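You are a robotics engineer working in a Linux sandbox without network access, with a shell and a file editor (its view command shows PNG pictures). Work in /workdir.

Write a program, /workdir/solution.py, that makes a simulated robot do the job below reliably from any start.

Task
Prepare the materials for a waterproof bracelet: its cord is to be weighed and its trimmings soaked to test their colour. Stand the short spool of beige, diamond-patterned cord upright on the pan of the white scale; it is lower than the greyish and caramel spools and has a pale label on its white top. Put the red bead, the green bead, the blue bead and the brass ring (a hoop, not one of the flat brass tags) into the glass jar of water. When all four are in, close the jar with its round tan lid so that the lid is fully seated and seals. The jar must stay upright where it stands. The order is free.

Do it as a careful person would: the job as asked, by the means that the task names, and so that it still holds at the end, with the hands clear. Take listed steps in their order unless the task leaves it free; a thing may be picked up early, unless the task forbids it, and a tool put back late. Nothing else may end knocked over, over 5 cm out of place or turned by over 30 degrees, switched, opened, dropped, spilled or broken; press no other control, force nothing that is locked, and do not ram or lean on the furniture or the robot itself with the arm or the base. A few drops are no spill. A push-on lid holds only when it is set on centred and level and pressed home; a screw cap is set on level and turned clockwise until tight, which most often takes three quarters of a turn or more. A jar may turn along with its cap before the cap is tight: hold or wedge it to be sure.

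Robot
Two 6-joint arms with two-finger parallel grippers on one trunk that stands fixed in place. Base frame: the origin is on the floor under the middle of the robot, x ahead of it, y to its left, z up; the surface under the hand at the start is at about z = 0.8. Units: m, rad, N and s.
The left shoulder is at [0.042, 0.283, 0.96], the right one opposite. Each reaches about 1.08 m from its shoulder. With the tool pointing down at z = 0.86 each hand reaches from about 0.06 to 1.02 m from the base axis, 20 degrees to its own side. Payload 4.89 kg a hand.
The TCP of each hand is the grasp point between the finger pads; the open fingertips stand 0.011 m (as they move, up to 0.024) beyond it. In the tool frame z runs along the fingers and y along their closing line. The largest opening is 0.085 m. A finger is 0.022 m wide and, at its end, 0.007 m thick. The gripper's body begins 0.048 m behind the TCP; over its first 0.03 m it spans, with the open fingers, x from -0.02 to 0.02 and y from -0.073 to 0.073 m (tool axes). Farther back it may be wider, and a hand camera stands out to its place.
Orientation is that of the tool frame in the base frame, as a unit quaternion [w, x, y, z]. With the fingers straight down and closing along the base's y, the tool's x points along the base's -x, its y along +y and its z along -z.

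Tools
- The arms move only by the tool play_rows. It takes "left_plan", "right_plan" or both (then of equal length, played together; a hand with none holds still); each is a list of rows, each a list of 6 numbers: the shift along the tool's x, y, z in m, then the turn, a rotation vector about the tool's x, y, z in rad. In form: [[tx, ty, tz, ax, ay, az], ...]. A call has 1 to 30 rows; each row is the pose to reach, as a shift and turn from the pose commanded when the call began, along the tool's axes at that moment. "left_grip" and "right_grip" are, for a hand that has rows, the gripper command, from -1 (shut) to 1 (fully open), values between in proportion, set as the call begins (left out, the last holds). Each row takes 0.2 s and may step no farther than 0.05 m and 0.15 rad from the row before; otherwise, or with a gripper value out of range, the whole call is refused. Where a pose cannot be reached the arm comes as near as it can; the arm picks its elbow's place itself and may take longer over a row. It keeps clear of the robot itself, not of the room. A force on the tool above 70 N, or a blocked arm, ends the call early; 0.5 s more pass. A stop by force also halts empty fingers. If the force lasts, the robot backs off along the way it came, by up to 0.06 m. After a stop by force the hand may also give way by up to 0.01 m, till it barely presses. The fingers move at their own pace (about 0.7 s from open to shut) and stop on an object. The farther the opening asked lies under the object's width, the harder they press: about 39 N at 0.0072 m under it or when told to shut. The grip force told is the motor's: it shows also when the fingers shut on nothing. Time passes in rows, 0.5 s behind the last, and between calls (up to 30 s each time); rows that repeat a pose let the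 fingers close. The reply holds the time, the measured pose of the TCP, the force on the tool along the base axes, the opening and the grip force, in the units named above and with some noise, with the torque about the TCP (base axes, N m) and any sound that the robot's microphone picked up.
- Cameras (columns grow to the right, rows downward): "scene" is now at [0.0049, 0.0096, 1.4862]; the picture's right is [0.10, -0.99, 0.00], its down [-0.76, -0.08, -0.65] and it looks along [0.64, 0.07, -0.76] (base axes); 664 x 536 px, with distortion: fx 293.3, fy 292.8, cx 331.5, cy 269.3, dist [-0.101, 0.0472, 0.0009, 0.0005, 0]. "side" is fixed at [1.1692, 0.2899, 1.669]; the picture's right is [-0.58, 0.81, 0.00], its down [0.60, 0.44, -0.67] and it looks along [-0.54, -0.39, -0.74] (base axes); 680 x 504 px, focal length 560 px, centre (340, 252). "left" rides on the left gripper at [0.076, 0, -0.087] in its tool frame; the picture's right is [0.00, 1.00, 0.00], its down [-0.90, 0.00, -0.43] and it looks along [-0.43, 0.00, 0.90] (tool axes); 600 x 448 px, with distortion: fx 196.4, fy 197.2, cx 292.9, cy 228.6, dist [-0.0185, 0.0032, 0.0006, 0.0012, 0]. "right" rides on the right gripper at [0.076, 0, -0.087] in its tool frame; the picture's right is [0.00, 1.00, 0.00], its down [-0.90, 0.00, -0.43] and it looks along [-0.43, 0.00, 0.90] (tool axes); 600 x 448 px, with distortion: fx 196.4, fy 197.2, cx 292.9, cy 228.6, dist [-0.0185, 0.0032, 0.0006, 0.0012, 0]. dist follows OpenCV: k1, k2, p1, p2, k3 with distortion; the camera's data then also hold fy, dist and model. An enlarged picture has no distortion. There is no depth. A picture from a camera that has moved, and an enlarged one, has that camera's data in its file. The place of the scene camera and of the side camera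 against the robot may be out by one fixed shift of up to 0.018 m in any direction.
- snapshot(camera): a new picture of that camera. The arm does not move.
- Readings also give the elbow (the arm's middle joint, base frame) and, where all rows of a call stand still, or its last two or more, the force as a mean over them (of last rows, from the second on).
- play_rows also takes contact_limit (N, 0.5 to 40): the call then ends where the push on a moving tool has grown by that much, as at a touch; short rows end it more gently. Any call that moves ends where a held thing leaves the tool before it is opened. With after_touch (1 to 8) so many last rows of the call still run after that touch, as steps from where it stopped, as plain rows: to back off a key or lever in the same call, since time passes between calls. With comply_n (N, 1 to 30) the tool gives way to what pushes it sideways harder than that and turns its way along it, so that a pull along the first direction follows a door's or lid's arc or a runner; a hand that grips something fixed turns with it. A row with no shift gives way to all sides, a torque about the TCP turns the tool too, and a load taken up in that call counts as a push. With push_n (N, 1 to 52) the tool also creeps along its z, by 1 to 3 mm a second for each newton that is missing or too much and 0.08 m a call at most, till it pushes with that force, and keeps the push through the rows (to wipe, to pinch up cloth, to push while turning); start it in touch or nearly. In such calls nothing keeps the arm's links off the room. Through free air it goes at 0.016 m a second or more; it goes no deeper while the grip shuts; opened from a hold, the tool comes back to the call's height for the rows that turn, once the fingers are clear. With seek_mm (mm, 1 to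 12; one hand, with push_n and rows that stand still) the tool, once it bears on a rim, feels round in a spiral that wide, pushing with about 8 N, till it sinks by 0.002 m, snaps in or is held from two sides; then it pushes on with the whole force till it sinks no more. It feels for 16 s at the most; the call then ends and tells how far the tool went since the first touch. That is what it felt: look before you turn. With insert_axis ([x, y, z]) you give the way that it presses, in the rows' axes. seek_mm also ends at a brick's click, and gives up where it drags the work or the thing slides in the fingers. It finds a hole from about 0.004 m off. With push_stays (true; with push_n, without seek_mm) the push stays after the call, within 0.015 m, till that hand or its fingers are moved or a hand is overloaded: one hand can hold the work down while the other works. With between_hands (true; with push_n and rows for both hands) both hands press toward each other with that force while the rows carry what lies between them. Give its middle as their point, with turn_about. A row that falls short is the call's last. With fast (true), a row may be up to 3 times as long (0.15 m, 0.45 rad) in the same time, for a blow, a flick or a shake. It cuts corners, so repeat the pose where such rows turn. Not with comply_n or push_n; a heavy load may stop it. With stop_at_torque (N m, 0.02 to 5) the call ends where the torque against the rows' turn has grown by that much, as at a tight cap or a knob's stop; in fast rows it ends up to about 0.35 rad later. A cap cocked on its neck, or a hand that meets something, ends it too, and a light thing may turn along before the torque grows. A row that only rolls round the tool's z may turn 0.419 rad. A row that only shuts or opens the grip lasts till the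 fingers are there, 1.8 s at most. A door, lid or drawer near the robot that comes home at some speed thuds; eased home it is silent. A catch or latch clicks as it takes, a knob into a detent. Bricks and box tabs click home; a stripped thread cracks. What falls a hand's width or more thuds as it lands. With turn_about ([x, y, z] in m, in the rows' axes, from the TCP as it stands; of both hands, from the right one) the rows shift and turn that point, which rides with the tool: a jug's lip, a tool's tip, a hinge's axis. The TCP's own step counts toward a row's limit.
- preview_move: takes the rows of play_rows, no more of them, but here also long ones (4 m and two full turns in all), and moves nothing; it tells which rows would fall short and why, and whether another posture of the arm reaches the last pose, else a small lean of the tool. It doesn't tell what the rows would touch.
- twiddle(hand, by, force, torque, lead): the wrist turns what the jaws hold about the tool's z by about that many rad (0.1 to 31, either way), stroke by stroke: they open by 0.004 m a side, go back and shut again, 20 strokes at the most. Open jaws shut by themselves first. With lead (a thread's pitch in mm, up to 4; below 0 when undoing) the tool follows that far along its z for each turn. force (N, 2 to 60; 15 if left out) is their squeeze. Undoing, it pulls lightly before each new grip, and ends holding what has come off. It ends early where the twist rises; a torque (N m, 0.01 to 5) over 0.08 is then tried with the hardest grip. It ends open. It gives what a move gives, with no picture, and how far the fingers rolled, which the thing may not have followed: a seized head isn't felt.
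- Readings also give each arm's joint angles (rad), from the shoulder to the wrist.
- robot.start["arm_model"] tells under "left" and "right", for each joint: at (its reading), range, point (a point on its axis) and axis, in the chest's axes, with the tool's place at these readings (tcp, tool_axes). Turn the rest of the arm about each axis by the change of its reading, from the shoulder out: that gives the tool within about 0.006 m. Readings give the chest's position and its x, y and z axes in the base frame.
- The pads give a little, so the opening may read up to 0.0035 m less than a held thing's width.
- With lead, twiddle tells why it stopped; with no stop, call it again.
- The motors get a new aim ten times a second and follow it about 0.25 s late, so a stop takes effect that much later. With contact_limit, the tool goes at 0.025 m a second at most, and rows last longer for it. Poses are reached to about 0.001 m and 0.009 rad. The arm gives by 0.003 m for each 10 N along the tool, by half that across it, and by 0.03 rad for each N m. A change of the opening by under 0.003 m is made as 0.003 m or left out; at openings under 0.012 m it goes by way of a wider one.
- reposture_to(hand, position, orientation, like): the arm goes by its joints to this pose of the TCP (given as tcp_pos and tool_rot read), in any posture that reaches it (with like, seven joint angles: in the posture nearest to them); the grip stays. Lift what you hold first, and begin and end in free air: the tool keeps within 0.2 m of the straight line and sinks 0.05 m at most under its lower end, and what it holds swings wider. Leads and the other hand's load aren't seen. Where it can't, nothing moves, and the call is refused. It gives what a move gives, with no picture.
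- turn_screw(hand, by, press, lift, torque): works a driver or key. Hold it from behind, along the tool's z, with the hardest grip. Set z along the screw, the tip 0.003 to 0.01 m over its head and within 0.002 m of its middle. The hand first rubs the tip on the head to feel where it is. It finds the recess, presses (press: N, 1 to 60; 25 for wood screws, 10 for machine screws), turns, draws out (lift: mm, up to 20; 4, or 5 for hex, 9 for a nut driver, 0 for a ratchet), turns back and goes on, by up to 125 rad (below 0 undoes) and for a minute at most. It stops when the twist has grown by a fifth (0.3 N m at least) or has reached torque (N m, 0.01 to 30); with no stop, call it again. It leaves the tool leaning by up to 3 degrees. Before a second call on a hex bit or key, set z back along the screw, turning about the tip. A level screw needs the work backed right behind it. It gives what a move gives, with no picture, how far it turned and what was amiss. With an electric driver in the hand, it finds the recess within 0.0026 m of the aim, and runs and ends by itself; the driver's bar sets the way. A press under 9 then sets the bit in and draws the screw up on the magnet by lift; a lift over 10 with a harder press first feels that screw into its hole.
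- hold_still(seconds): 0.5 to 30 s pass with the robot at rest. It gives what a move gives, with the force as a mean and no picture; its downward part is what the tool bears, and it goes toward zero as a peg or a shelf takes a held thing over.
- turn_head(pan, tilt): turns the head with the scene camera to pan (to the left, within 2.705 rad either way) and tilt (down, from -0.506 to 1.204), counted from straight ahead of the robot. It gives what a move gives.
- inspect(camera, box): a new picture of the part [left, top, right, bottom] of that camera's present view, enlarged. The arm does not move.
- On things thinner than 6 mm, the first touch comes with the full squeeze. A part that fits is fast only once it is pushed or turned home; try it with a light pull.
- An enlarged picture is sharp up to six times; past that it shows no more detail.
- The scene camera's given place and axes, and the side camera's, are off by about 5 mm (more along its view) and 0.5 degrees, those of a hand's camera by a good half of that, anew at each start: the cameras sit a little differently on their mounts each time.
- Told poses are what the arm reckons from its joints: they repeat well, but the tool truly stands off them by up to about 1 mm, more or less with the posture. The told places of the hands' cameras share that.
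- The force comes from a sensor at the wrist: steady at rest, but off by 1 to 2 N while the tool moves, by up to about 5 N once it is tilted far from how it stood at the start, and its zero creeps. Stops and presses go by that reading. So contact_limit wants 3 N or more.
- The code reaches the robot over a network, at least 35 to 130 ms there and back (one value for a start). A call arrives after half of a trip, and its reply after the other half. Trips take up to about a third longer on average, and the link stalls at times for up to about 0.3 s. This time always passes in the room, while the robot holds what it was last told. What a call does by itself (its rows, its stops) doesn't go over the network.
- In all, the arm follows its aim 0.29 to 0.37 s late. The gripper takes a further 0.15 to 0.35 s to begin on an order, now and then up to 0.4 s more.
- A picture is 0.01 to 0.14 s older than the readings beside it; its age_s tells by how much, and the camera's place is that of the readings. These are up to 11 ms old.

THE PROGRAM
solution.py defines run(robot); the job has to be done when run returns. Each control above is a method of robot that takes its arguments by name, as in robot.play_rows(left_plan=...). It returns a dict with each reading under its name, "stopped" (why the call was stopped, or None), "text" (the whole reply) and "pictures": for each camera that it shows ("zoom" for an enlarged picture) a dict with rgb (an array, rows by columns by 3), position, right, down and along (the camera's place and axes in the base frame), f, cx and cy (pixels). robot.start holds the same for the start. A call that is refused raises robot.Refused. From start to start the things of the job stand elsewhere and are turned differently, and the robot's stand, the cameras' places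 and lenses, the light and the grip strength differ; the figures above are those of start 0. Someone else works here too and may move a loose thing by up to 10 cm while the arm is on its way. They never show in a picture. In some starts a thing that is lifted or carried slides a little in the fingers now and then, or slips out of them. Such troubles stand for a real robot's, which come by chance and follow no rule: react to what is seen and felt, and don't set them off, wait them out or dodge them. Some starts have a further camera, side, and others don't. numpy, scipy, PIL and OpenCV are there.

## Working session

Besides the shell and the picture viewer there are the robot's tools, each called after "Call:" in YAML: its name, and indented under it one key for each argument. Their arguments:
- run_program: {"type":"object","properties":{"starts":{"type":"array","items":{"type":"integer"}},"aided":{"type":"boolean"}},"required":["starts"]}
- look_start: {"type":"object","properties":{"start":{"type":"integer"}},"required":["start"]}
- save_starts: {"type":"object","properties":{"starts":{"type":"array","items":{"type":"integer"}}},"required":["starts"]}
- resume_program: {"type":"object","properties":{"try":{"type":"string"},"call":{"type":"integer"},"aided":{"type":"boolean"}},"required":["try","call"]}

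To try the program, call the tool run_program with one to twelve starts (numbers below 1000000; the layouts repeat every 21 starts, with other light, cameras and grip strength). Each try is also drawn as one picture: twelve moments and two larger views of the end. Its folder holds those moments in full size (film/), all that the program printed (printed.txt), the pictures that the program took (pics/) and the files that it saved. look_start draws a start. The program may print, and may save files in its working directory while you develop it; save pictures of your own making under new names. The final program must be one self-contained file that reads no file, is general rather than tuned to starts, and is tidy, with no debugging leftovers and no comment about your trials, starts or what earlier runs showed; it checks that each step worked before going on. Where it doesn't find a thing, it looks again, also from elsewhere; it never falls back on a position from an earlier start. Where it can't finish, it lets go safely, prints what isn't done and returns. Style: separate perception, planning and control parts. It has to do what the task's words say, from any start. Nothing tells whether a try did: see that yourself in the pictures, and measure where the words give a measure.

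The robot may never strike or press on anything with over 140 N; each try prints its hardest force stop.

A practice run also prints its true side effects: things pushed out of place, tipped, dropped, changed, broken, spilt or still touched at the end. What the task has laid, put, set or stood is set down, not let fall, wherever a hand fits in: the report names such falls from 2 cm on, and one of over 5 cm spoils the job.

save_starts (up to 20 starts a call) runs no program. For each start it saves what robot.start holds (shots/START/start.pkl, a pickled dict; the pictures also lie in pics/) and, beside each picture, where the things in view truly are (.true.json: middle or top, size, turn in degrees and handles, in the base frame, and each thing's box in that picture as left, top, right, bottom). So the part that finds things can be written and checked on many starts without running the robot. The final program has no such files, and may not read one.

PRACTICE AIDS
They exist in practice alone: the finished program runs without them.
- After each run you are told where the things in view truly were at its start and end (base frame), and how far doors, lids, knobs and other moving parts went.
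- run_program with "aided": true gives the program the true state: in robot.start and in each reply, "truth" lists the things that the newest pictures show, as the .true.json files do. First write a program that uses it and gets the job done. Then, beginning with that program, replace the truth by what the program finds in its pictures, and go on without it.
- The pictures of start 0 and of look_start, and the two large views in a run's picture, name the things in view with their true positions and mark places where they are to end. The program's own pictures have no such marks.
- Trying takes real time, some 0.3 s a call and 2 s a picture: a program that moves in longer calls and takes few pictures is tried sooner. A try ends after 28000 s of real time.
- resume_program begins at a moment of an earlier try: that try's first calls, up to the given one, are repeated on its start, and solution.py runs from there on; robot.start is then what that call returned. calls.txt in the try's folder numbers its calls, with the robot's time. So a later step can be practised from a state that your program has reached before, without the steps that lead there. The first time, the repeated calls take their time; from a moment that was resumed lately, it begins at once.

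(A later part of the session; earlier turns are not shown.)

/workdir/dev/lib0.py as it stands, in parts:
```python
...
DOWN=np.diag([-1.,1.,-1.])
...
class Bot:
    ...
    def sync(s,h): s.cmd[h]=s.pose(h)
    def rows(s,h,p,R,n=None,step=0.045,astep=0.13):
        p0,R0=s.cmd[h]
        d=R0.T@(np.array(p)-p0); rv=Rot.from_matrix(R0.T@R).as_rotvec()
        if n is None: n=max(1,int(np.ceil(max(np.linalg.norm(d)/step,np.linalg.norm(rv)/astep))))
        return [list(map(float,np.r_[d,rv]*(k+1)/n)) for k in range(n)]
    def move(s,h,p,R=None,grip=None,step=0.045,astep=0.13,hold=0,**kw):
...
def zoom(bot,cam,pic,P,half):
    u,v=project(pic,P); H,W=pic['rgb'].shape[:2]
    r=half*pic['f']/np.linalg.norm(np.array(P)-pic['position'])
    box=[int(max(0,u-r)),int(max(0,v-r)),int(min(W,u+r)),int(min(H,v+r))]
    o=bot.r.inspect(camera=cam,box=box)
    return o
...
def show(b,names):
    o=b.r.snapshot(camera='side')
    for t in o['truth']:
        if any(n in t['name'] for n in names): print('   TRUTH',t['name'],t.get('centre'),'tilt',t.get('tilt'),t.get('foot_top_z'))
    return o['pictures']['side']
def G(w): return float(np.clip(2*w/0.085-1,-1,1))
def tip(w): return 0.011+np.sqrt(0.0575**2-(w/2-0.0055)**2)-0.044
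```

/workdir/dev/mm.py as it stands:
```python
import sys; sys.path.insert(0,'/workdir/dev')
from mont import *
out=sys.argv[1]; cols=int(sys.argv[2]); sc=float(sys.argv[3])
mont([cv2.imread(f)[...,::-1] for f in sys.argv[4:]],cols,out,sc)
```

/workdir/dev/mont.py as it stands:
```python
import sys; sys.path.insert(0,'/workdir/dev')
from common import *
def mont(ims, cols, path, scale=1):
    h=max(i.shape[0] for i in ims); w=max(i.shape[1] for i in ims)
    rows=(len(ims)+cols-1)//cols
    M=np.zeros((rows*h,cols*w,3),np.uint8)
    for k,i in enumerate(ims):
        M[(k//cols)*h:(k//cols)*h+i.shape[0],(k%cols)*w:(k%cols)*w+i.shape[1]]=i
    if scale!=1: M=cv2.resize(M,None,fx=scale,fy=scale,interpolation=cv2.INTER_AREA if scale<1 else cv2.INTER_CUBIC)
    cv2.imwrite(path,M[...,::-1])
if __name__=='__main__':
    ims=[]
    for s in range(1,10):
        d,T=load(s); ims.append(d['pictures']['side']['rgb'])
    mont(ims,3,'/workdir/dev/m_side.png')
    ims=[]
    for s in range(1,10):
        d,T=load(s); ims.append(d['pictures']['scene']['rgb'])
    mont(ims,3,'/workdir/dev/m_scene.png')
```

Call:
run_program:
  starts: [10]
  aided: true

```text
start 10: the program ran to its end; ended at 89 s after 71 calls; force stops 0; side effects: none; picture: runs/009_start10/film.png
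truly, at the start (base frame, m): beige diamond cord spool middle [0.822, 0.093, 0.843], turned -174.0 degrees; scale pan top [0.779, -0.275, 0.844], turned -90.0 degrees; red bead middle [0.337, -0.001, 0.808], turned 14.0 degrees; glass storage jar middle [0.527, 0.16, 0.857], turned -130.0 degrees; green bead middle [0.371, 0.227, 0.808], turned -168.0 degrees; blue bead middle [0.373, 0.155, 0.808], turned -106.0 degrees; brass lead ring middle [0.345, -0.156, 0.802], turned -83.0 degrees; lid middle [0.5, -0.18, 0.813], turned -90.0 degrees; pink camouflage cord spool middle [0.678, 0.218, 0.859], turned -63.0 degrees; scale's ON key middle [0.663, -0.285, 0.838], slid to -0.0 (shut 0.0, open 0.004); scale's ZERO key middle [0.663, -0.313, 0.838], slid to -0.0 (shut 0.0, open 0.004); scale's gram and metre key middle [0.663, -0.341, 0.838], slid to -0.0 (shut 0.0, open 0.004); white cord spool middle [0.697, 0.366, 0.856], turned -90.0 degrees; scale pan middle [0.779, -0.275, 0.841], slid to -0.0 (shut -0.002, open 0.008); cord scale middle [0.745, -0.275, 0.815], turned -90.0 degrees; pink camouflage cord end middle [0.734, 0.222, 0.804]
truly, at the end (base frame, m): beige diamond cord spool middle [0.826, 0.1, 0.843], turned -173.0 degrees; scale pan top [0.779, -0.275, 0.844], turned -90.0 degrees; red bead middle [0.337, -0.001, 0.808], turned 14.0 degrees; glass storage jar middle [0.527, 0.16, 0.857], turned -129.0 degrees; green bead middle [0.371, 0.227, 0.808], turned -168.0 degrees; blue bead middle [0.373, 0.155, 0.808], turned -106.0 degrees; brass lead ring middle [0.345, -0.156, 0.802], turned -83.0 degrees; caramel cord spool middle [0.967, 0.098, 0.857], turned -90.0 degrees; neon red cord spool middle [0.895, 0.268, 0.856], turned -69.0 degrees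; pink camouflage cord end middle [0.735, 0.222, 0.804]; caramel cord end middle [0.933, 0.079, 0.804]; pink camouflage cord spool middle [0.679, 0.218, 0.859], turned -63.0 degrees; neon red cord end middle [0.894, 0.241, 0.805]; neon yellow cord spool middle [1.017, 0.208, 0.857], turned -79.0 degrees; white cord spool middle [0.697, 0.366, 0.856], turned -90.0 degrees; grey weighing dish middle [0.94, -0.08, 0.809], turned -90.0 degrees
truly, parts that move: scale's ON key slides from 0 (shut) to 4 (open) mm: -0 at the start, -0 to -0 on the way, -0 at the end; scale's ZERO key slides from 0 (shut) to 4 (open) mm: -0 at the start, -0 to -0 on the way, -0 at the end; scale's gram and metre key slides from 0 (shut) to 4 (open) mm: -0 at the start, -0 to -0 on the way, -0 at the end; scale pan slides from -2 (shut) to 8 (open) mm: -0 at the start, -0 to -0 on the way, -0 at the end
pose now lies on the row's line, as far along as the tool got
35 tcp_pos=[0.8114, 0.1265, 0.9038] force=[0.7, -0.4, 2.3] moment=[0.0, 0.24, 0.08] grip_width=0.0524 gripper_for
   corner [-0.0002 -0.0003 -0.0065]
   tcp_pos=[0.8112, 0.1266, 0.9057] force=[1.3, 0.7, 4.1] moment=[-0.1, 0.2, 0.1] grip_width=0.0419 gripper_force=28.4 t=45.4 stop=No (array([0.823, 0.101, 0.843]), -174.0, 0)
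   tcp_pos=[0.812, 0.1266, 0.9167] force=[1.6, 0.1, 0.0] moment=[0.01, 0.28, 0.07] grip_width=0.0419 gripper_force=28.1 t=47.7 stop=N (array([0.824, 0.101, 0.854]), -174.0, 1)
   tcp_pos=[0.812, 0.1266, 0.9167] force=[1.6, 0.0, 0.1] moment=[0.03, 0.3, 0.07] grip_width=0.0419 gripper_force=27.9 t=53.4 stop=No (array([0.824, 0.101, 0.854]), -174.0, 1)
STOP stopped in row 9 (left hand): the arm was blocked (forearm on something outside); the commanded pose is now the measured one
55 tcp_pos=[0.8071, 0.1246, 0.9156] force=[1.7, -0.8, 1.9] moment=[0.07, 0.25, 0.21] grip_width=0.052 gripper_for
   corner [ 0.002  -0.0021  0.0077]
   tcp_pos=[0.8071, 0.125, 0.9154] force=[1.8, -0.8, 1.8] moment=[0.07, 0.24, 0.22] grip_width=0.0301 gripper_force=0.1 t=64.7 stop=N (array([0.823, 0.101, 0.843]), -174.0, 0)
   tcp_pos=[0.8072, 0.1251, 0.9261] force=[2.6, 0.0, 1.3] moment=[0.02, 0.25, 0.14] grip_width=0.0301 gripper_force=0.0 t=67.1 stop=N (array([0.823, 0.101, 0.843]), -174.0, 0)
   tcp_pos=[0.8072, 0.1251, 0.9261] force=[2.5, -0.1, 1.0] moment=[0.03, 0.21, 0.15] grip_width=0.0301 gripper_force=0.1 t=72.8 stop= (array([0.823, 0.101, 0.843]), -174.0, 0)
STOP stopped in row 7 (left hand): the force on the tool changed by as much as was asked; the commanded pose now lies on the row's line, as far along as the tool got
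25 tcp_pos=[0.8165, 0.1305, 0.9061] force=[0.9, -0.5, 2.1] moment=[0.02, 0.19, 0.08] grip_width=0.0524 gripper_fo
   corner [-0.      0.0007 -0.0043]
   tcp_pos=[0.8163, 0.1303, 0.9081] force=[1.1, -0.7, 4.0] moment=[-0.12, 0.2, 0.02] grip_width=0.0416 gripper_force=27.5 t=80.7 stop (array([0.823, 0.103, 0.843]), -174.0, 0)
STOP stopped in row 5 (left hand): the held thing left the tool; the commanded pose is now the measured one
   tcp_pos=[0.8157, 0.1305, 0.9194] force=[1.1, 0.0, 1.7] moment=[-0.01, 0.22, 0.03] grip_width=0.0304 gripper_force=0.0 t=82.2 stop= (array([0.826, 0.1  , 0.843]), -173.0, 0)
   tcp_pos=[0.8158, 0.1305, 0.9191] force=[1.5, 0.0, 1.5] moment=[-0.01, 0.25, 0.04] grip_width=0.0304 gripper_force=0.0 t=87.8 stop= (array([0.826, 0.1  , 0.843]), -173.0, 0)
```

```bash
cd /workdir; cat $(ls -d runs/* | tail -1)/printed.txt | cut -c1-220
```

```text
STOP stopped in row 11 (left hand): the force on the tool changed by as much as was asked; the commanded pose now lies on the row's line, as far along as the tool got
45 tcp_pos=[0.8076, 0.1192, 0.9008] force=[2.6, -1.0, 2.6] moment=[0.03, 0.36, 0.21] grip_width=0.0524 gripper_fo
   corner [-0.0001 -0.0005 -0.0086]
   tcp_pos=[0.8079, 0.1193, 0.9049] force=[2.4, 0.4, 7.8] moment=[-0.45, 0.11, 0.17] grip_width=0.0425 gripper_force=27.7 t=8.2 stop= (array([0.822, 0.095, 0.844]), -175.0, 1)
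   tcp_pos=[0.8076, 0.1192, 0.9127] force=[1.2, 0.0, -0.3] moment=[0.05, 0.21, 0.08] grip_width=0.0419 gripper_force=27.7 t=10.5 stop (array([0.822, 0.096, 0.851]), -175.0, 3)
   tcp_pos=[0.8076, 0.1191, 0.9127] force=[1.2, -0.3, -0.3] moment=[0.07, 0.21, 0.11] grip_width=0.0419 gripper_force=27.7 t=16.2 sto (array([0.822, 0.096, 0.851]), -175.0, 3)
STOP stopped in row 11 (left hand): the force on the tool changed by as much as was asked; the commanded pose now lies on the row's line, as far along as the tool got
45 tcp_pos=[0.8076, 0.1232, 0.9007] force=[2.7, -0.5, 2.2] moment=[0.0, 0.3, 0.16] grip_width=0.0527 gripper_forc
   corner [-0.0001  0.0005 -0.0087]
   tcp_pos=[0.8076, 0.1235, 0.9046] force=[1.4, 0.5, 2.9] moment=[-0.11, 0.16, 0.12] grip_width=0.0419 gripper_force=28.1 t=27.1 stop (array([0.822, 0.098, 0.844]), -175.0, 0)
   tcp_pos=[0.8077, 0.1232, 0.9155] force=[1.4, -0.3, 0.2] moment=[0.06, 0.26, 0.11] grip_width=0.0419 gripper_force=28.0 t=29.4 stop (array([0.822, 0.099, 0.854]), -175.0, 1)
   tcp_pos=[0.8077, 0.1232, 0.9155] force=[1.5, -0.6, 0.2] moment=[0.09, 0.27, 0.14] grip_width=0.0419 gripper_force=27.7 t=35.0 stop (array([0.822, 0.099, 0.854]), -175.0, 1)
STOP stopped in row 10 (left hand): the force on the tool changed by as much as was asked; the commanded pose now lies on the row's line, as far along as the tool got
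35 tcp_pos=[0.8114, 0.1265, 0.9038] force=[0.7, -0.4, 2.3] moment=[0.0, 0.24, 0.08] grip_width=0.0524 gripper_for
   corner [-0.0002 -0.0003 -0.0065]
   tcp_pos=[0.8112, 0.1266, 0.9057] force=[1.3, 0.7, 4.1] moment=[-0.1, 0.2, 0.1] grip_width=0.0419 gripper_force=28.4 t=45.4 stop=No (array([0.823, 0.101, 0.843]), -174.0, 0)
   tcp_pos=[0.812, 0.1266, 0.9167] force=[1.6, 0.1, 0.0] moment=[0.01, 0.28, 0.07] grip_width=0.0419 gripper_force=28.1 t=47.7 stop=N (array([0.824, 0.101, 0.854]), -174.0, 1)
   tcp_pos=[0.812, 0.1266, 0.9167] force=[1.6, 0.0, 0.1] moment=[0.03, 0.3, 0.07] grip_width=0.0419 gripper_force=27.9 t=53.4 stop=No (array([0.824, 0.101, 0.854]), -174.0, 1)
STOP stopped in row 9 (left hand): the arm was blocked (forearm on something outside); the commanded pose is now the measured one
55 tcp_pos=[0.8071, 0.1246, 0.9156] force=[1.7, -0.8, 1.9] moment=[0.07, 0.25, 0.21] grip_width=0.052 gripper_for
   corner [ 0.002  -0.0021  0.0077]
   tcp_pos=[0.8071, 0.125, 0.9154] force=[1.8, -0.8, 1.8] moment=[0.07, 0.24, 0.22] grip_width=0.0301 gripper_force=0.1 t=64.7 stop=N (array([0.823, 0.101, 0.843]), -174.0, 0)
   tcp_pos=[0.8072, 0.1251, 0.9261] force=[2.6, 0.0, 1.3] moment=[0.02, 0.25, 0.14] grip_width=0.0301 gripper_force=0.0 t=67.1 stop=N (array([0.823, 0.101, 0.843]), -174.0, 0)
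   tcp_pos=[0.8072, 0.1251, 0.9261] force=[2.5, -0.1, 1.0] moment=[0.03, 0.21, 0.15] grip_width=0.0301 gripper_force=0.1 t=72.8 stop= (array([0.823, 0.101, 0.843]), -174.0, 0)
STOP stopped in row 7 (left hand): the force on the tool changed by as much as was asked; the commanded pose now lies on the row's line, as far along as the tool got
25 tcp_pos=[0.8165, 0.1305, 0.9061] force=[0.9, -0.5, 2.1] moment=[0.02, 0.19, 0.08] grip_width=0.0524 gripper_fo
   corner [-0.      0.0007 -0.0043]
   tcp_pos=[0.8163, 0.1303, 0.9081] force=[1.1, -0.7, 4.0] moment=[-0.12, 0.2, 0.02] grip_width=0.0416 gripper_force=27.5 t=80.7 stop (array([0.823, 0.103, 0.843]), -174.0, 0)
STOP stopped in row 5 (left hand): the held thing left the tool; the commanded pose is now the measured one
   tcp_pos=[0.8157, 0.1305, 0.9194] force=[1.1, 0.0, 1.7] moment=[-0.01, 0.22, 0.03] grip_width=0.0304 gripper_force=0.0 t=82.2 stop= (array([0.826, 0.1  , 0.843]), -173.0, 0)
   tcp_pos=[0.8158, 0.1305, 0.9191] force=[1.5, 0.0, 1.5] moment=[-0.01, 0.25, 0.04] grip_width=0.0304 gripper_force=0.0 t=87.8 stop= (array([0.826, 0.1  , 0.843]), -173.0, 0)
```

```bash
cd /workdir; cat >> dev/lib0.py <<'E'
def toolR(az,th):
    z=np.array([np.sin(th)*np.cos(az),np.sin(th)*np.sin(az),-np.cos(th)])
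    x=np.array([np.cos(th)*np.cos(az),np.cos(th)*np.sin(az),np.sin(th)])
    return np.stack([x,np.cross(z,x),z],-1)
def move2(b,goal,step=0.045,hold=0,grip=None,**kw):
    n=max(len(b.rows(h,*goal[h],step=step)) for h in goal)
    a={}
    for h in goal:
        r=b.rows(h,*goal[h],n=n); a[h+'_plan']=r+[r[-1]]*hold
        if grip is not None: a[h+'_grip']=grip
    b.last=b.r.play_rows(**a,**kw)
    for h in goal: b.cmd[h]=(np.array(goal[h][0],float),goal[h][1])
    if b.last['stopped']:
        for h in goal: b.sync(h)
    return b.last
def log(*a):
    with open('log.txt','a') as f: print(*a,file=f)
def both(o):
    return ' '.join(f"{h[0]}: p={o[h+'_tcp_pos']} F={o[h+'_force']} w={o[h+'_grip_width']}" for h in('left','right'))+f" t={o['time']} "+' | '.join(l for l in o['text'].split('\n') if not any(l.startswith(x) for x in('left_','right_','time','chest','head','left joints','right joints')))
E
cat dev/lib0.py > solution.py; cat >> solution.py <<'E'
def run(robot):
    b=Bot(robot)
    def T(n):
        for t in robot.snapshot(camera='side')['truth']:
            if n in t['name']: return np.array(t['centre']),t['yaw'],t['tilt']
    th=np.radians(35); w=0.05
    corner=np.array([0.011,0,tip(w)])
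    def goal(c,z,gap):
        g={}
        for h,az in(('left',-np.pi/2),('right',np.pi/2)):
            R=toolR(az,th); d=np.array([np.cos(az),np.sin(az),0])
            g[h]=(np.array([c[0],c[1],z])-d*(np.sqrt(0.05**2-w*w/4)+gap)-R@corner,R)
        return g
    lid=T('lid')[0]; jar=T('jar')[0]
    o=move2(b,goal(lid,1.0,0.1),grip=G(w)); log(both(o))
    o=move2(b,goal(lid,0.88,0.015)); log(both(o))
    lid=T('lid')[0]; log(lid)
    o=move2(b,goal(lid,0.8185,0.012)); log(both(o))
    for gap in (0.001,-0.001,-0.003,-0.005):
        o=move2(b,goal(lid,0.8185,gap),step=0.004,hold=2); log(gap,both(o),T('lid'))
    zoom(b,'side',show(b,[]),lid,0.08)
    robot.snapshot(camera='left'); robot.snapshot(camera='right')
    o=move2(b,goal(lid,0.83,-0.005),step=0.004,hold=2); log(both(o),T('lid'))
    o=move2(b,goal(lid,0.96,-0.005),step=0.015,hold=2); log(both(o),T('lid'))
    jar=T('jar')[0]
    o=move2(b,goal(jar,0.96,-0.005),step=0.015,hold=2); log(both(o),T('lid'))
    zoom(b,'side',show(b,[]),jar+[0,0,0.07],0.08)
    robot.snapshot(camera='left'); robot.snapshot(camera='right')
    for z in (0.936,0.932,0.930,0.928,0.926,0.924):
        o=move2(b,goal(jar,z,-0.005),step=0.005,hold=2); log(z,both(o),T('lid'),T('jar'))
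        if o['left_force'][2]+o['right_force'][2]>8: break
    zoom(b,'side',show(b,[]),jar+[0,0,0.06],0.07)
    o=move2(b,goal(jar,z+0.002,0.015),step=0.005,hold=2); log(z,both(o),T('lid'),T('jar'))
    o=move2(b,goal(jar,1.05,0.15))
    zoom(b,'side',show(b,[]),jar+[0,0,0.06],0.07)
    h='left'
    b.move('right',[0.5,-0.3,1.15],DOWN)
    b.move(h,[jar[0],jar[1],1.0],DOWN,grip=G(0.05))
    o=b.move(h,[jar[0],jar[1],0.93],contact_limit=3,step=0.004); log(both(o),T('lid'))
    for n in (10,20,30,40):
        o=robot.play_rows(left_plan=[[0]*6]*10,push_n=n); b.last=o; log(n,both(o),T('lid'),T('jar'))
    b.sync(h)
    b.move(h,[jar[0],jar[1],1.05])
    zoom(b,'side',show(b,[]),jar+[0,0,0.06],0.07); log(T('lid'))
E
```

```text
(no output)
```

Call:
run_program:
  starts: [19]
  aided: true

```text
start 19: the program ran to its end; ended at 65 s after 75 calls; force stops 0; side effects: none; picture: runs/010_start19/film.png
truly, at the start (base frame, m): beige diamond cord spool middle [0.921, 0.109, 0.843], turned -81.0 degrees; scale pan top [0.878, -0.325, 0.844], turned -90.0 degrees; red bead middle [0.57, 0.13, 0.808], turned -90.0 degrees; glass storage jar middle [0.65, -0.05, 0.857], turned -90.0 degrees; green bead middle [0.59, 0.23, 0.808], turned -90.0 degrees; blue bead middle [0.53, 0.03, 0.808], turned -90.0 degrees; brass lead ring middle [0.52, -0.11, 0.802], turned -90.0 degrees; lid middle [0.6, -0.23, 0.813], turned -90.0 degrees; scale's ON key middle [0.763, -0.335, 0.838], slid to -0.0 (shut 0.0, open 0.004); scale's ZERO key middle [0.763, -0.363, 0.838], slid to -0.0 (shut 0.0, open 0.004); scale's gram and metre key middle [0.763, -0.391, 0.838], slid to -0.0 (shut 0.0, open 0.004)
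truly, at the end (base frame, m): beige diamond cord spool middle [0.921, 0.109, 0.843], turned -81.0 degrees; scale pan top [0.878, -0.325, 0.844], turned -90.0 degrees; red bead middle [0.57, 0.13, 0.808], turned -90.0 degrees; glass storage jar middle [0.648, -0.054, 0.857], turned -82.0 degrees; green bead middle [0.59, 0.23, 0.808], turned -90.0 degrees; blue bead middle [0.53, 0.03, 0.808], turned -90.0 degrees; brass lead ring middle [0.52, -0.11, 0.802], turned -90.0 degrees; lid middle [0.601, -0.227, 0.813], turned -91.0 degrees; pink camouflage cord spool middle [0.778, 0.168, 0.859], turned -63.0 degrees; scale's ON key middle [0.763, -0.335, 0.838], slid to -0.0 (shut 0.0, open 0.004); pink camouflage cord end middle [0.834, 0.172, 0.804]; scale's ZERO key middle [0.763, -0.363, 0.838], slid to -0.0 (shut 0.0, open 0.004); cord scale middle [0.845, -0.325, 0.815], turned -90.0 degrees; scale pan middle [0.878, -0.325, 0.841], slid to -0.0 (shut -0.002, open 0.008); scale's gram and metre key middle [0.763, -0.391, 0.838], slid to -0.0 (shut 0.0, open 0.004); white cord spool middle [0.797, 0.316, 0.856], turned -90.0 degrees
truly, parts that move: scale's ON key slides from 0 (shut) to 4 (open) mm: -0 at the start, -0 to -0 on the way, -0 at the end; scale's ZERO key slides from 0 (shut) to 4 (open) mm: -0 at the start, -0 to -0 on the way, -0 at the end; scale's gram and metre key slides from 0 (shut) to 4 (open) mm: -0 at the start, -0 to -0 on the way, -0 at the end; sealer's switch slides from 0 (shut) to 16 (open) mm: 0 at the start, 0 to 0 on the way, 0 at the end; sealer's wire guard turns from 0 (shut) to 105 (open) degrees: -0 at the start, -0 to -0 on the way, -0 at the end; scale pan slides from -2 (shut) to 8 (open) mm: -0 at the start, -0 to -0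 on the way, -0 at the end
```

```bash
cd /workdir; d=$(ls -d runs/* | tail -1); ls $d; cat $d/log.txt | cut -c1-330; cd $d/pics; python3 /workdir/dev/mm.py /workdir/dev/a.png 3 1 $(ls *.png | grep -v side | grep -v ^000)
```

```text
calls.txt
film
film.png
log.txt
pics
printed.txt
solution.py
l: p=[0.5994, -0.0654, 1.011] F=[-1.2, 0.1, 1.6] w=0.0504 r: p=[0.6004, -0.3943, 1.0112] F=[-1.1, 1.4, 0.8] w=0.0504 t=3.6 
l: p=[0.6, -0.1501, 0.8913] F=[-0.9, 0.4, 1.9] w=0.0504 r: p=[0.5998, -0.3092, 0.8908] F=[-1.0, 1.5, 0.8] w=0.0504 t=5.2 
[ 0.6   -0.23   0.813]
l: p=[0.6009, -0.1486, 0.8582] F=[-4.1, 2.6, 57.8] w=0.0504 r: p=[0.6008, -0.3063, 0.8293] F=[-0.8, 1.6, 0.9] w=0.05 t=7.4 
0.001 l: p=[0.5999, -0.1579, 0.8586] F=[-12.7, 8.3, 59.5] w=0.0504 r: p=[0.6003, -0.2955, 0.8302] F=[-1.1, 0.9, 0.4] w=0.05 t=9.2  (array([ 0.6  , -0.23 ,  0.813]), -90.0, 0)
-0.001 l: p=[0.5989, -0.1612, 0.8587] F=[-14.1, 7.8, 58.4] w=0.0504 r: p=[0.6004, -0.2933, 0.8301] F=[-0.6, 1.1, 0.4] w=0.05 t=10.7  (array([ 0.6  , -0.23 ,  0.813]), -90.0, 0)
-0.003 l: p=[0.5986, -0.1638, 0.8586] F=[-16.0, 6.2, 58.7] w=0.0504 r: p=[0.6006, -0.2914, 0.83] F=[-1.0, 1.5, 0.4] w=0.0504 t=12.3  (array([ 0.601, -0.229,  0.813]), -90.0, 0)
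-0.005 l: p=[0.5984, -0.1661, 0.8587] F=[-16.6, 5.0, 58.4] w=0.0504 r: p=[0.6007, -0.2892, 0.8301] F=[-1.4, 1.2, 0.6] w=0.0504 t=13.8  (array([ 0.601, -0.227,  0.813]), -91.0, 0)
l: p=[0.5988, -0.1667, 0.8625] F=[-12.6, 4.8, 44.4] w=0.0504 r: p=[0.5997, -0.2887, 0.8413] F=[-1.0, 1.7, 0.6] w=0.0504 t=16.2  (array([ 0.601, -0.227,  0.813]), -91.0, 0)
l: p=[0.6, -0.1698, 0.9711] F=[-1.1, -0.4, 0.2] w=0.0504 r: p=[0.6002, -0.2899, 0.9709] F=[-0.4, 1.5, 0.0] w=0.0504 t=20.1  (array([ 0.601, -0.227,  0.813]), -91.0, 0)
l: p=[0.6475, 0.0057, 0.9709] F=[-0.8, 0.4, 1.5] w=0.0504 r: p=[0.6479, -0.1129, 0.971] F=[-0.7, 1.2, 0.7] w=0.0504 t=24.2  (array([ 0.601, -0.227,  0.813]), -91.0, 0)
0.936 l: p=[0.6482, 0.0057, 0.9469] F=[-0.7, -0.3, 1.9] w=0.0504 r: p=[0.6481, -0.113, 0.9466] F=[-1.1, 2.1, 0.8] w=0.05 t=27.0  (array([ 0.601, -0.227,  0.813]), -91.0, 0) (array([ 0.648, -0.054,  0.857]), -82.0, 0)
0.932 l: p=[0.6482, 0.0056, 0.943] F=[-0.2, 0.1, 1.2] w=0.0504 r: p=[0.6481, -0.1131, 0.9428] F=[-0.9, 1.6, 0.6] w=0.05 t=28.6  (array([ 0.601, -0.227,  0.813]), -91.0, 0) (array([ 0.648, -0.054,  0.857]), -82.0, 0)
0.93 l: p=[0.6481, 0.0055, 0.9409] F=[-0.2, 0.3, 2.1] w=0.0504 r: p=[0.648, -0.113, 0.9407] F=[-0.7, 1.6, 1.2] w=0.05 t=30.2  (array([ 0.601, -0.227,  0.813]), -91.0, 0) (array([ 0.648, -0.054,  0.857]), -82.0, 0)
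0.928 l: p=[0.6482, 0.0054, 0.9389] F=[-0.8, 0.3, 1.7] w=0.0504 r: p=[0.648, -0.1133, 0.9387] F=[-0.8, 1.5, 0.5] w=0.05 t=31.8  (array([ 0.601, -0.227,  0.813]), -91.0, 0) (array([ 0.648, -0.054,  0.857]), -82.0, 0)
0.926 l: p=[0.6481, 0.0053, 0.937] F=[-0.9, -0.1, 1.8] w=0.0504 r: p=[0.6478, -0.1131, 0.9367] F=[-1.3, 1.4, 0.7] w=0.05 t=33.4  (array([ 0.601, -0.227,  0.813]), -91.0, 0) (array([ 0.648, -0.054,  0.857]), -82.0, 0)
0.924 l: p=[0.6481, 0.0054, 0.935] F=[-0.7, -0.2, 2.6] w=0.0504 r: p=[0.6477, -0.1132, 0.9346] F=[-1.4, 1.6, 0.9] w=0.05 t=35.0  (array([ 0.601, -0.227,  0.813]), -91.0, 0) (array([ 0.648, -0.054,  0.857]), -82.0, 0)
0.924 l: p=[0.6478, 0.026, 0.9371] F=[-0.6, 0.0, 0.9] w=0.0504 r: p=[0.6481, -0.1335, 0.9368] F=[-1.2, 2.1, 0.1] w=0.0504 t=37.7  (array([ 0.601, -0.227,  0.813]), -91.0, 0) (array([ 0.648, -0.054,  0.857]), -82.0, 0)
l: p=[0.6478, -0.0537, 0.9298] F=[-0.1, -0.2, 1.6] w=0.0504 r: p=[0.5005, -0.2997, 1.1502] F=[-0.4, -0.5, 0.2] w=0.0504 t=51.1  (array([ 0.601, -0.227,  0.813]), -91.0, 0)
10 l: p=[0.6475, -0.0538, 0.9097] F=[-0.4, -0.4, 0.9] w=0.0504 r: p=[0.5004, -0.2997, 1.1502] F=[0.2, -0.4, 0.1] w=0.0504 t=53.9  (array([ 0.601, -0.227,  0.813]), -91.0, 0) (array([ 0.648, -0.054,  0.857]), -82.0, 0)
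20 l: p=[0.6482, -0.0541, 0.8936] F=[-4.2, 0.8, 21.1] w=0.0504 r: p=[0.5001, -0.2996, 1.1506] F=[-0.1, -0.3, 0.1] w=0.0504 t=57.0  (array([ 0.601, -0.227,  0.813]), -91.0, 0) (array([ 0.648, -0.054,  0.857]), -82.0, 0)
30 l: p=[0.6484, -0.0542, 0.8936] F=[-3.3, 1.3, 30.3] w=0.0504 r: p=[0.4999, -0.2995, 1.1506] F=[-0.4, -0.5, 0.2] w=0.0504 t=60.0  (array([ 0.601, -0.227,  0.813]), -91.0, 0) (array([ 0.648, -0.054,  0.857]), -82.0, 0)
40 l: p=[0.6485, -0.0542, 0.8936] F=[-5.1, 2.8, 39.9] w=0.0504 r: p=[0.4996, -0.2995, 1.1508] F=[-0.2, -0.4, 0.3] w=0.0504 t=62.9  (array([ 0.601, -0.227,  0.813]), -91.0, 0) (array([ 0.648, -0.054,  0.857]), -82.0, 0)
(array([ 0.601, -0.227,  0.813]), -91.0, 0)
```

View /workdir/dev/a.png

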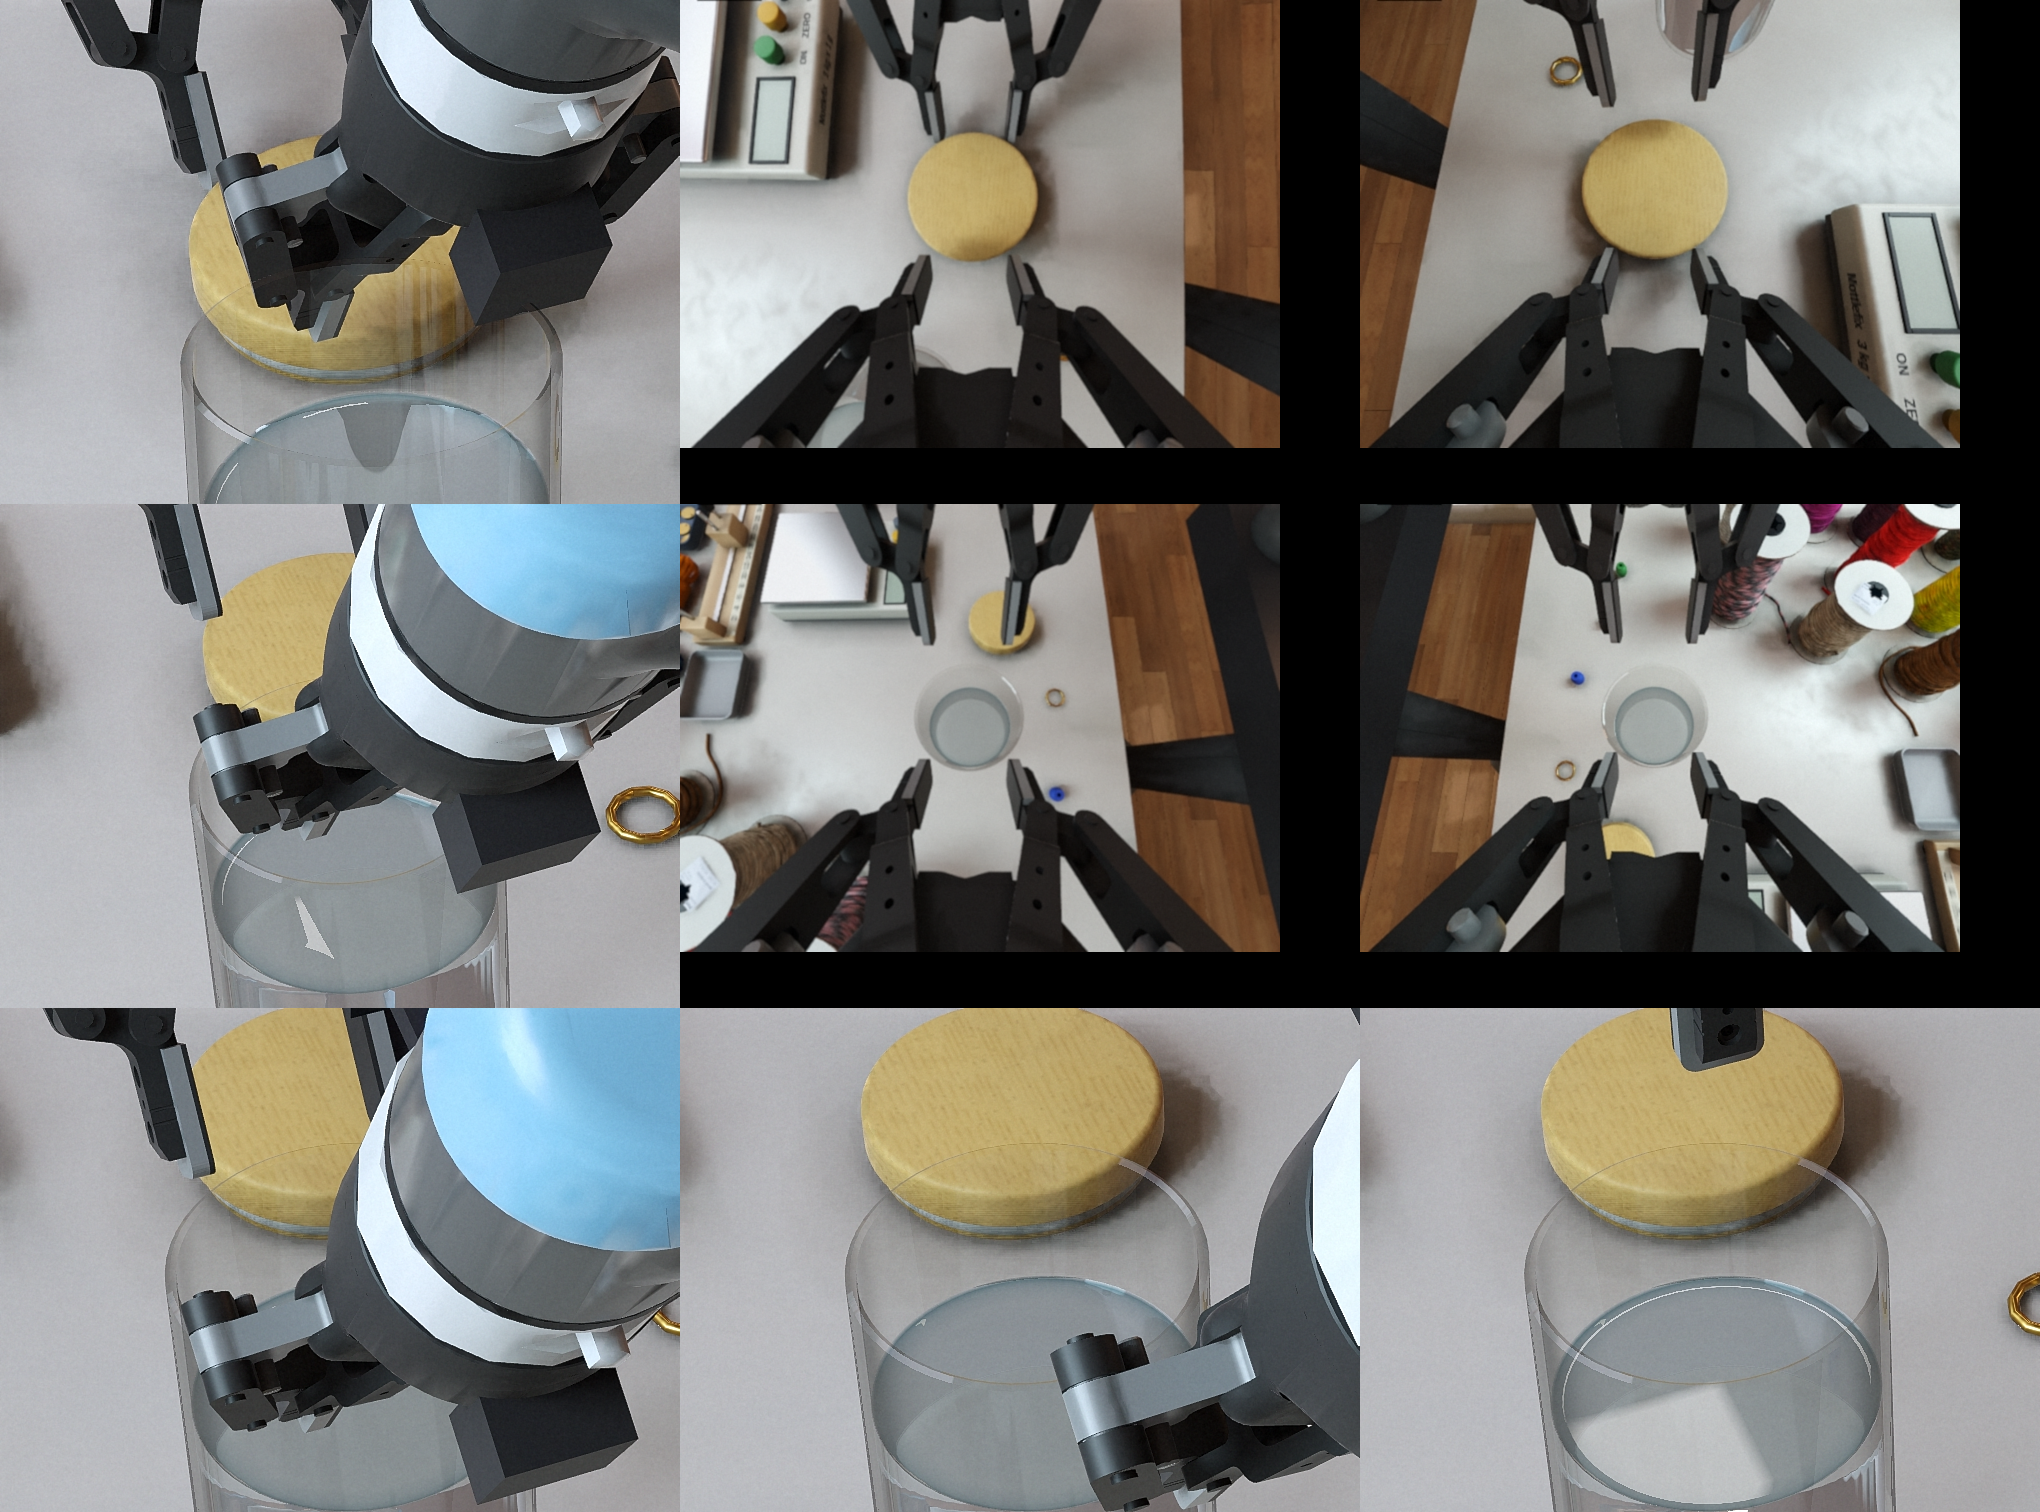

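Call:
run_program:
  starts: [3]
  aided: true

```text
start 3: the program ran to its end; ended at 62 s after 75 calls; force stops 0; side effects: none; picture: runs/011_start3/film.png
truly, at the start (base frame, m): beige diamond cord spool middle [0.871, 0.059, 0.843], turned -81.0 degrees; scale pan top [0.828, -0.375, 0.844], turned -90.0 degrees; red bead middle [0.636, 0.158, 0.808], turned -76.0 degrees; glass storage jar middle [0.73, -0.135, 0.857], turned 110.0 degrees; green bead middle [0.476, 0.319, 0.808], turned -138.0 degrees; blue bead middle [0.391, 0.084, 0.808], turned 99.0 degrees; brass lead ring middle [0.405, -0.162, 0.802], turned -102.0 degrees; lid middle [0.55, -0.28, 0.813], turned -90.0 degrees; scale's ON key middle [0.713, -0.385, 0.838], slid to -0.0 (shut 0.0, open 0.004); scale's ZERO key middle [0.713, -0.413, 0.838], slid to -0.0 (shut 0.0, open 0.004); scale's gram and metre key middle [0.713, -0.441, 0.838], slid to -0.0 (shut 0.0, open 0.004); scale pan middle [0.828, -0.375, 0.841], slid to -0.0 (shut -0.002, open 0.008); cord scale middle [0.795, -0.375, 0.815], turned -90.0 degrees; pink camouflage cord spool middle [0.728, 0.118, 0.859], turned -63.0 degrees
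truly, at the end (base frame, m): beige diamond cord spool middle [0.871, 0.059, 0.843], turned -81.0 degrees; scale pan top [0.828, -0.375, 0.844], turned -90.0 degrees; red bead middle [0.636, 0.158, 0.808], turned -76.0 degrees; glass storage jar middle [0.73, -0.135, 0.857], turned 110.0 degrees; green bead middle [0.476, 0.319, 0.808], turned -138.0 degrees; blue bead middle [0.391, 0.084, 0.808], turned 99.0 degrees; brass lead ring middle [0.405, -0.162, 0.802], turned -102.0 degrees; lid middle [0.73, -0.135, 0.918], turned -90.0 degrees; pink camouflage cord spool middle [0.728, 0.118, 0.859], turned -63.0 degrees; scale's ON key middle [0.713, -0.385, 0.838], slid to -0.0 (shut 0.0, open 0.004); scale pan middle [0.828, -0.375, 0.841], slid to -0.0 (shut -0.002, open 0.008); cord scale middle [0.795, -0.375, 0.815], turned -90.0 degrees; scale's ZERO key middle [0.713, -0.413, 0.838], slid to -0.0 (shut 0.0, open 0.004); grey weighing dish middle [0.99, -0.18, 0.809], turned -90.0 degrees; pink camouflage cord end middle [0.784, 0.122, 0.804]; caramel cord end middle [0.983, -0.022, 0.804]
truly, parts that move: scale's ON key slides from 0 (shut) to 4 (open) mm: -0 at the start, -0 to -0 on the way, -0 at the end; scale's ZERO key slides from 0 (shut) to 4 (open) mm: -0 at the start, -0 to -0 on the way, -0 at the end; scale's gram and metre key slides from 0 (shut) to 4 (open) mm: -0 at the start, -0 to -0 on the way, -0 at the end; scale pan slides from -2 (shut) to 8 (open) mm: -0 at the start, -0 to -0 on the way, -0 at the end; sealer's switch slides from 0 (shut) to 16 (open) mm: 0 at the start, 0 to 0 on the way, 0 at the end; sealer's wire guard turns from 0 (shut) to 105 (open) degrees: -0 at the start, -0 to -0 on the way, -0 at the end
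STOP stopped in row 14 (left hand): the force on the tool changed by as much as was asked; the commanded pose now lies on the row's line, as far along as the tool got
STOP stopped in row 3 (left hand): the held thing left the tool; the commanded pose is now the measured one
```

```bash
cd /workdir; d=$(ls -d runs/* | tail -1); cat $d/log.txt | sed 's/array//g; s/w=0.050[0-9]*//g; s/w=0.05//g' | cut -c1-260; cd $d/pics; python3 /workdir/dev/mm.py /workdir/dev/a.png 3 0.7 $(ls *.png | grep -v side | grep -v ^000)
```

```text
l: p=[0.5497, -0.1162, 1.0108] F=[-1.7, 0.1, 1.3]  r: p=[0.5496, -0.4447, 1.0108] F=[-0.5, -0.3, -0.3]  t=3.7 
l: p=[0.5497, -0.201, 0.8912] F=[-1.1, 0.5, 1.3]  r: p=[0.5494, -0.3584, 0.891] F=[-0.6, -0.4, -0.5]  t=5.2 
[ 0.55  -0.28   0.813]
l: p=[0.5502, -0.2041, 0.8295] F=[-2.0, 0.3, 1.2]  r: p=[0.5495, -0.3559, 0.8297] F=[-0.7, -0.6, 0.3]  t=6.4 
0.001 l: p=[0.5495, -0.2148, 0.8293] F=[-1.5, 0.5, 1.4]  r: p=[0.5502, -0.3453, 0.8293] F=[-0.7, -0.6, -0.6]  t=8.1  (([ 0.55 , -0.28 ,  0.813]), -90.0, 0)
-0.001 l: p=[0.5495, -0.2167, 0.8292] F=[-1.5, 0.4, 1.2]  r: p=[0.5495, -0.3433, 0.8296] F=[-0.1, -0.6, -0.9]  t=9.4  (([ 0.55 , -0.28 ,  0.813]), -90.0, 0)
-0.003 l: p=[0.5492, -0.2178, 0.8293] F=[-2.4, 3.6, 1.6]  r: p=[0.5499, -0.3422, 0.8296] F=[0.5, -4.0, -1.0]  t=10.8  (([ 0.55 , -0.28 ,  0.813]), -89.0, 0)
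-0.005 l: p=[0.5501, -0.2183, 0.8291] F=[-3.2, 8.8, 2.0] 16 r: p=[0.5508, -0.3421, 0.8301] F=[1.1, -8.5, -0.6] 12 t=12.3  (([ 0.55 , -0.28 ,  0.813]), -89.0, 0)
l: p=[0.5496, -0.2186, 0.8393] F=[-2.1, 7.4, 0.5] 16 r: p=[0.55, -0.3421, 0.8412] F=[0.2, -7.7, -0.5] 12 t=14.5  (([ 0.55 , -0.28 ,  0.824]), -89.0, 1)
l: p=[0.5501, -0.2172, 0.9705] F=[-3.5, 10.8, 0.9] w=0.0472 r: p=[0.5509, -0.3436, 0.9721] F=[0.4, -11.6, -0.9] w=0.0496 t=18.4  (([ 0.55 , -0.28 ,  0.953]), -88.0, 0)
l: p=[0.7301, -0.072, 0.9707] F=[-3.7, 10.4, 1.0] w=0.0472 r: p=[0.7309, -0.1982, 0.9711] F=[1.5, -10.4, 0.0] w=0.0488 t=22.9  (([ 0.73 , -0.135,  0.952]), -88.0, 1)
0.936 l: p=[0.7302, -0.0723, 0.9464] F=[-3.2, 10.5, 1.2] w=0.0472 r: p=[0.7309, -0.1986, 0.9476] F=[2.2, -10.5, 0.3] w=0.0488 t=25.4  (([ 0.73 , -0.135,  0.928]), -88.0, 0) (([ 0.73 , -0.135,  0.857]), 110.0, 0)
0.932 l: p=[0.73, -0.0719, 0.943] F=[-2.7, 9.0, 1.3] w=0.0472 r: p=[0.731, -0.1983, 0.9431] F=[1.1, -9.2, -0.4] w=0.0488 t=26.9  (([ 0.73 , -0.135,  0.924]), -88.0, 1) (([ 0.73 , -0.135,  0.857]), 110.0, 0)
0.93 l: p=[0.7303, -0.0721, 0.9404] F=[-3.3, 10.3, 1.3] w=0.0472 r: p=[0.7311, -0.1982, 0.941] F=[1.0, -10.7, 0.1] w=0.0488 t=28.4  (([ 0.73 , -0.135,  0.922]), -88.0, 1) (([ 0.73 , -0.135,  0.857]), 110.0, 0)
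0.928 l: p=[0.7302, -0.0721, 0.9391] F=[-4.3, 10.3, 1.2] w=0.0472 r: p=[0.7309, -0.1985, 0.9392] F=[2.2, -10.8, 0.5] w=0.0488 t=29.9  (([ 0.73 , -0.135,  0.92 ]), -88.0, 1) (([ 0.73 , -0.135,  0.857]), 110.0, 0)
0.926 l: p=[0.7302, -0.0721, 0.9369] F=[-3.1, 10.3, 1.4] w=0.0472 r: p=[0.7311, -0.1985, 0.9377] F=[1.5, -10.8, 1.2] w=0.0488 t=31.4  (([ 0.73 , -0.135,  0.919]), -88.0, 1) (([ 0.73 , -0.135,  0.857]), 110.0, 0)
0.924 l: p=[0.7303, -0.0723, 0.9361] F=[-3.8, 10.6, 3.9] w=0.0472 r: p=[0.7309, -0.1986, 0.9374] F=[2.4, -10.2, 4.1] w=0.0488 t=33.1  (([ 0.73 , -0.135,  0.918]), -88.0, 0) (([ 0.73 , -0.135,  0.857]), 110.0, 0)
0.924 l: p=[0.7293, -0.063, 0.9367] F=[-1.4, -0.2, 1.3] w=0.0496 r: p=[0.7303, -0.2066, 0.9364] F=[-1.1, 0.7, -0.7] w=0.0496 t=34.6 heard: snap | stopped in row 4 (left hand): the held thing left the tool; the commanded pose is now the measured one (([ 0.73 , 
l: p=[0.7298, -0.1351, 0.9519] F=[-0.5, 0.2, 1.4] w=0.0496 r: p=[0.4997, -0.2998, 1.1499] F=[-0.4, -0.4, -0.8] w=0.0496 t=46.7 stopped in row 14 (left hand): the force on the tool changed by as much as was asked; the commanded pose now lies on the row's line, 
10 l: p=[0.7297, -0.1352, 0.9517] F=[-0.4, 0.2, 10.8]  r: p=[0.4993, -0.2996, 1.15] F=[-0.4, -0.3, -0.7] w=0.0496 t=49.5  (([ 0.73 , -0.135,  0.918]), -90.0, 0) (([ 0.73 , -0.135,  0.857]), 110.0, 0)
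20 l: p=[0.7299, -0.1346, 0.9509] F=[0.0, 1.4, 21.5] 28 r: p=[0.4991, -0.2996, 1.1501] F=[-0.4, -0.6, -0.8] w=0.0496 t=53.5  (([ 0.73 , -0.135,  0.918]), -90.0, 0) (([ 0.73 , -0.135,  0.857]), 110.0, 0)
30 l: p=[0.7299, -0.1347, 0.9516] F=[-1.2, 2.0, 32.1] w=0.0496 r: p=[0.4987, -0.2996, 1.1502] F=[-0.6, 0.2, -1.3] w=0.0496 t=57.3  (([ 0.73 , -0.135,  0.918]), -90.0, 0) (([ 0.73 , -0.135,  0.857]), 110.0, 0)
40 l: p=[0.7298, -0.1343, 0.9506] F=[-1.5, 3.0, 41.6] 32 r: p=[0.4985, -0.2995, 1.1504] F=[-0.4, -0.1, -0.7] w=0.0496 t=60.1  (([ 0.73 , -0.135,  0.918]), -90.0, 0) (([ 0.73 , -0.135,  0.857]), 110.0, 0)
(([ 0.73 , -0.135,  0.918]), -90.0, 0)
```

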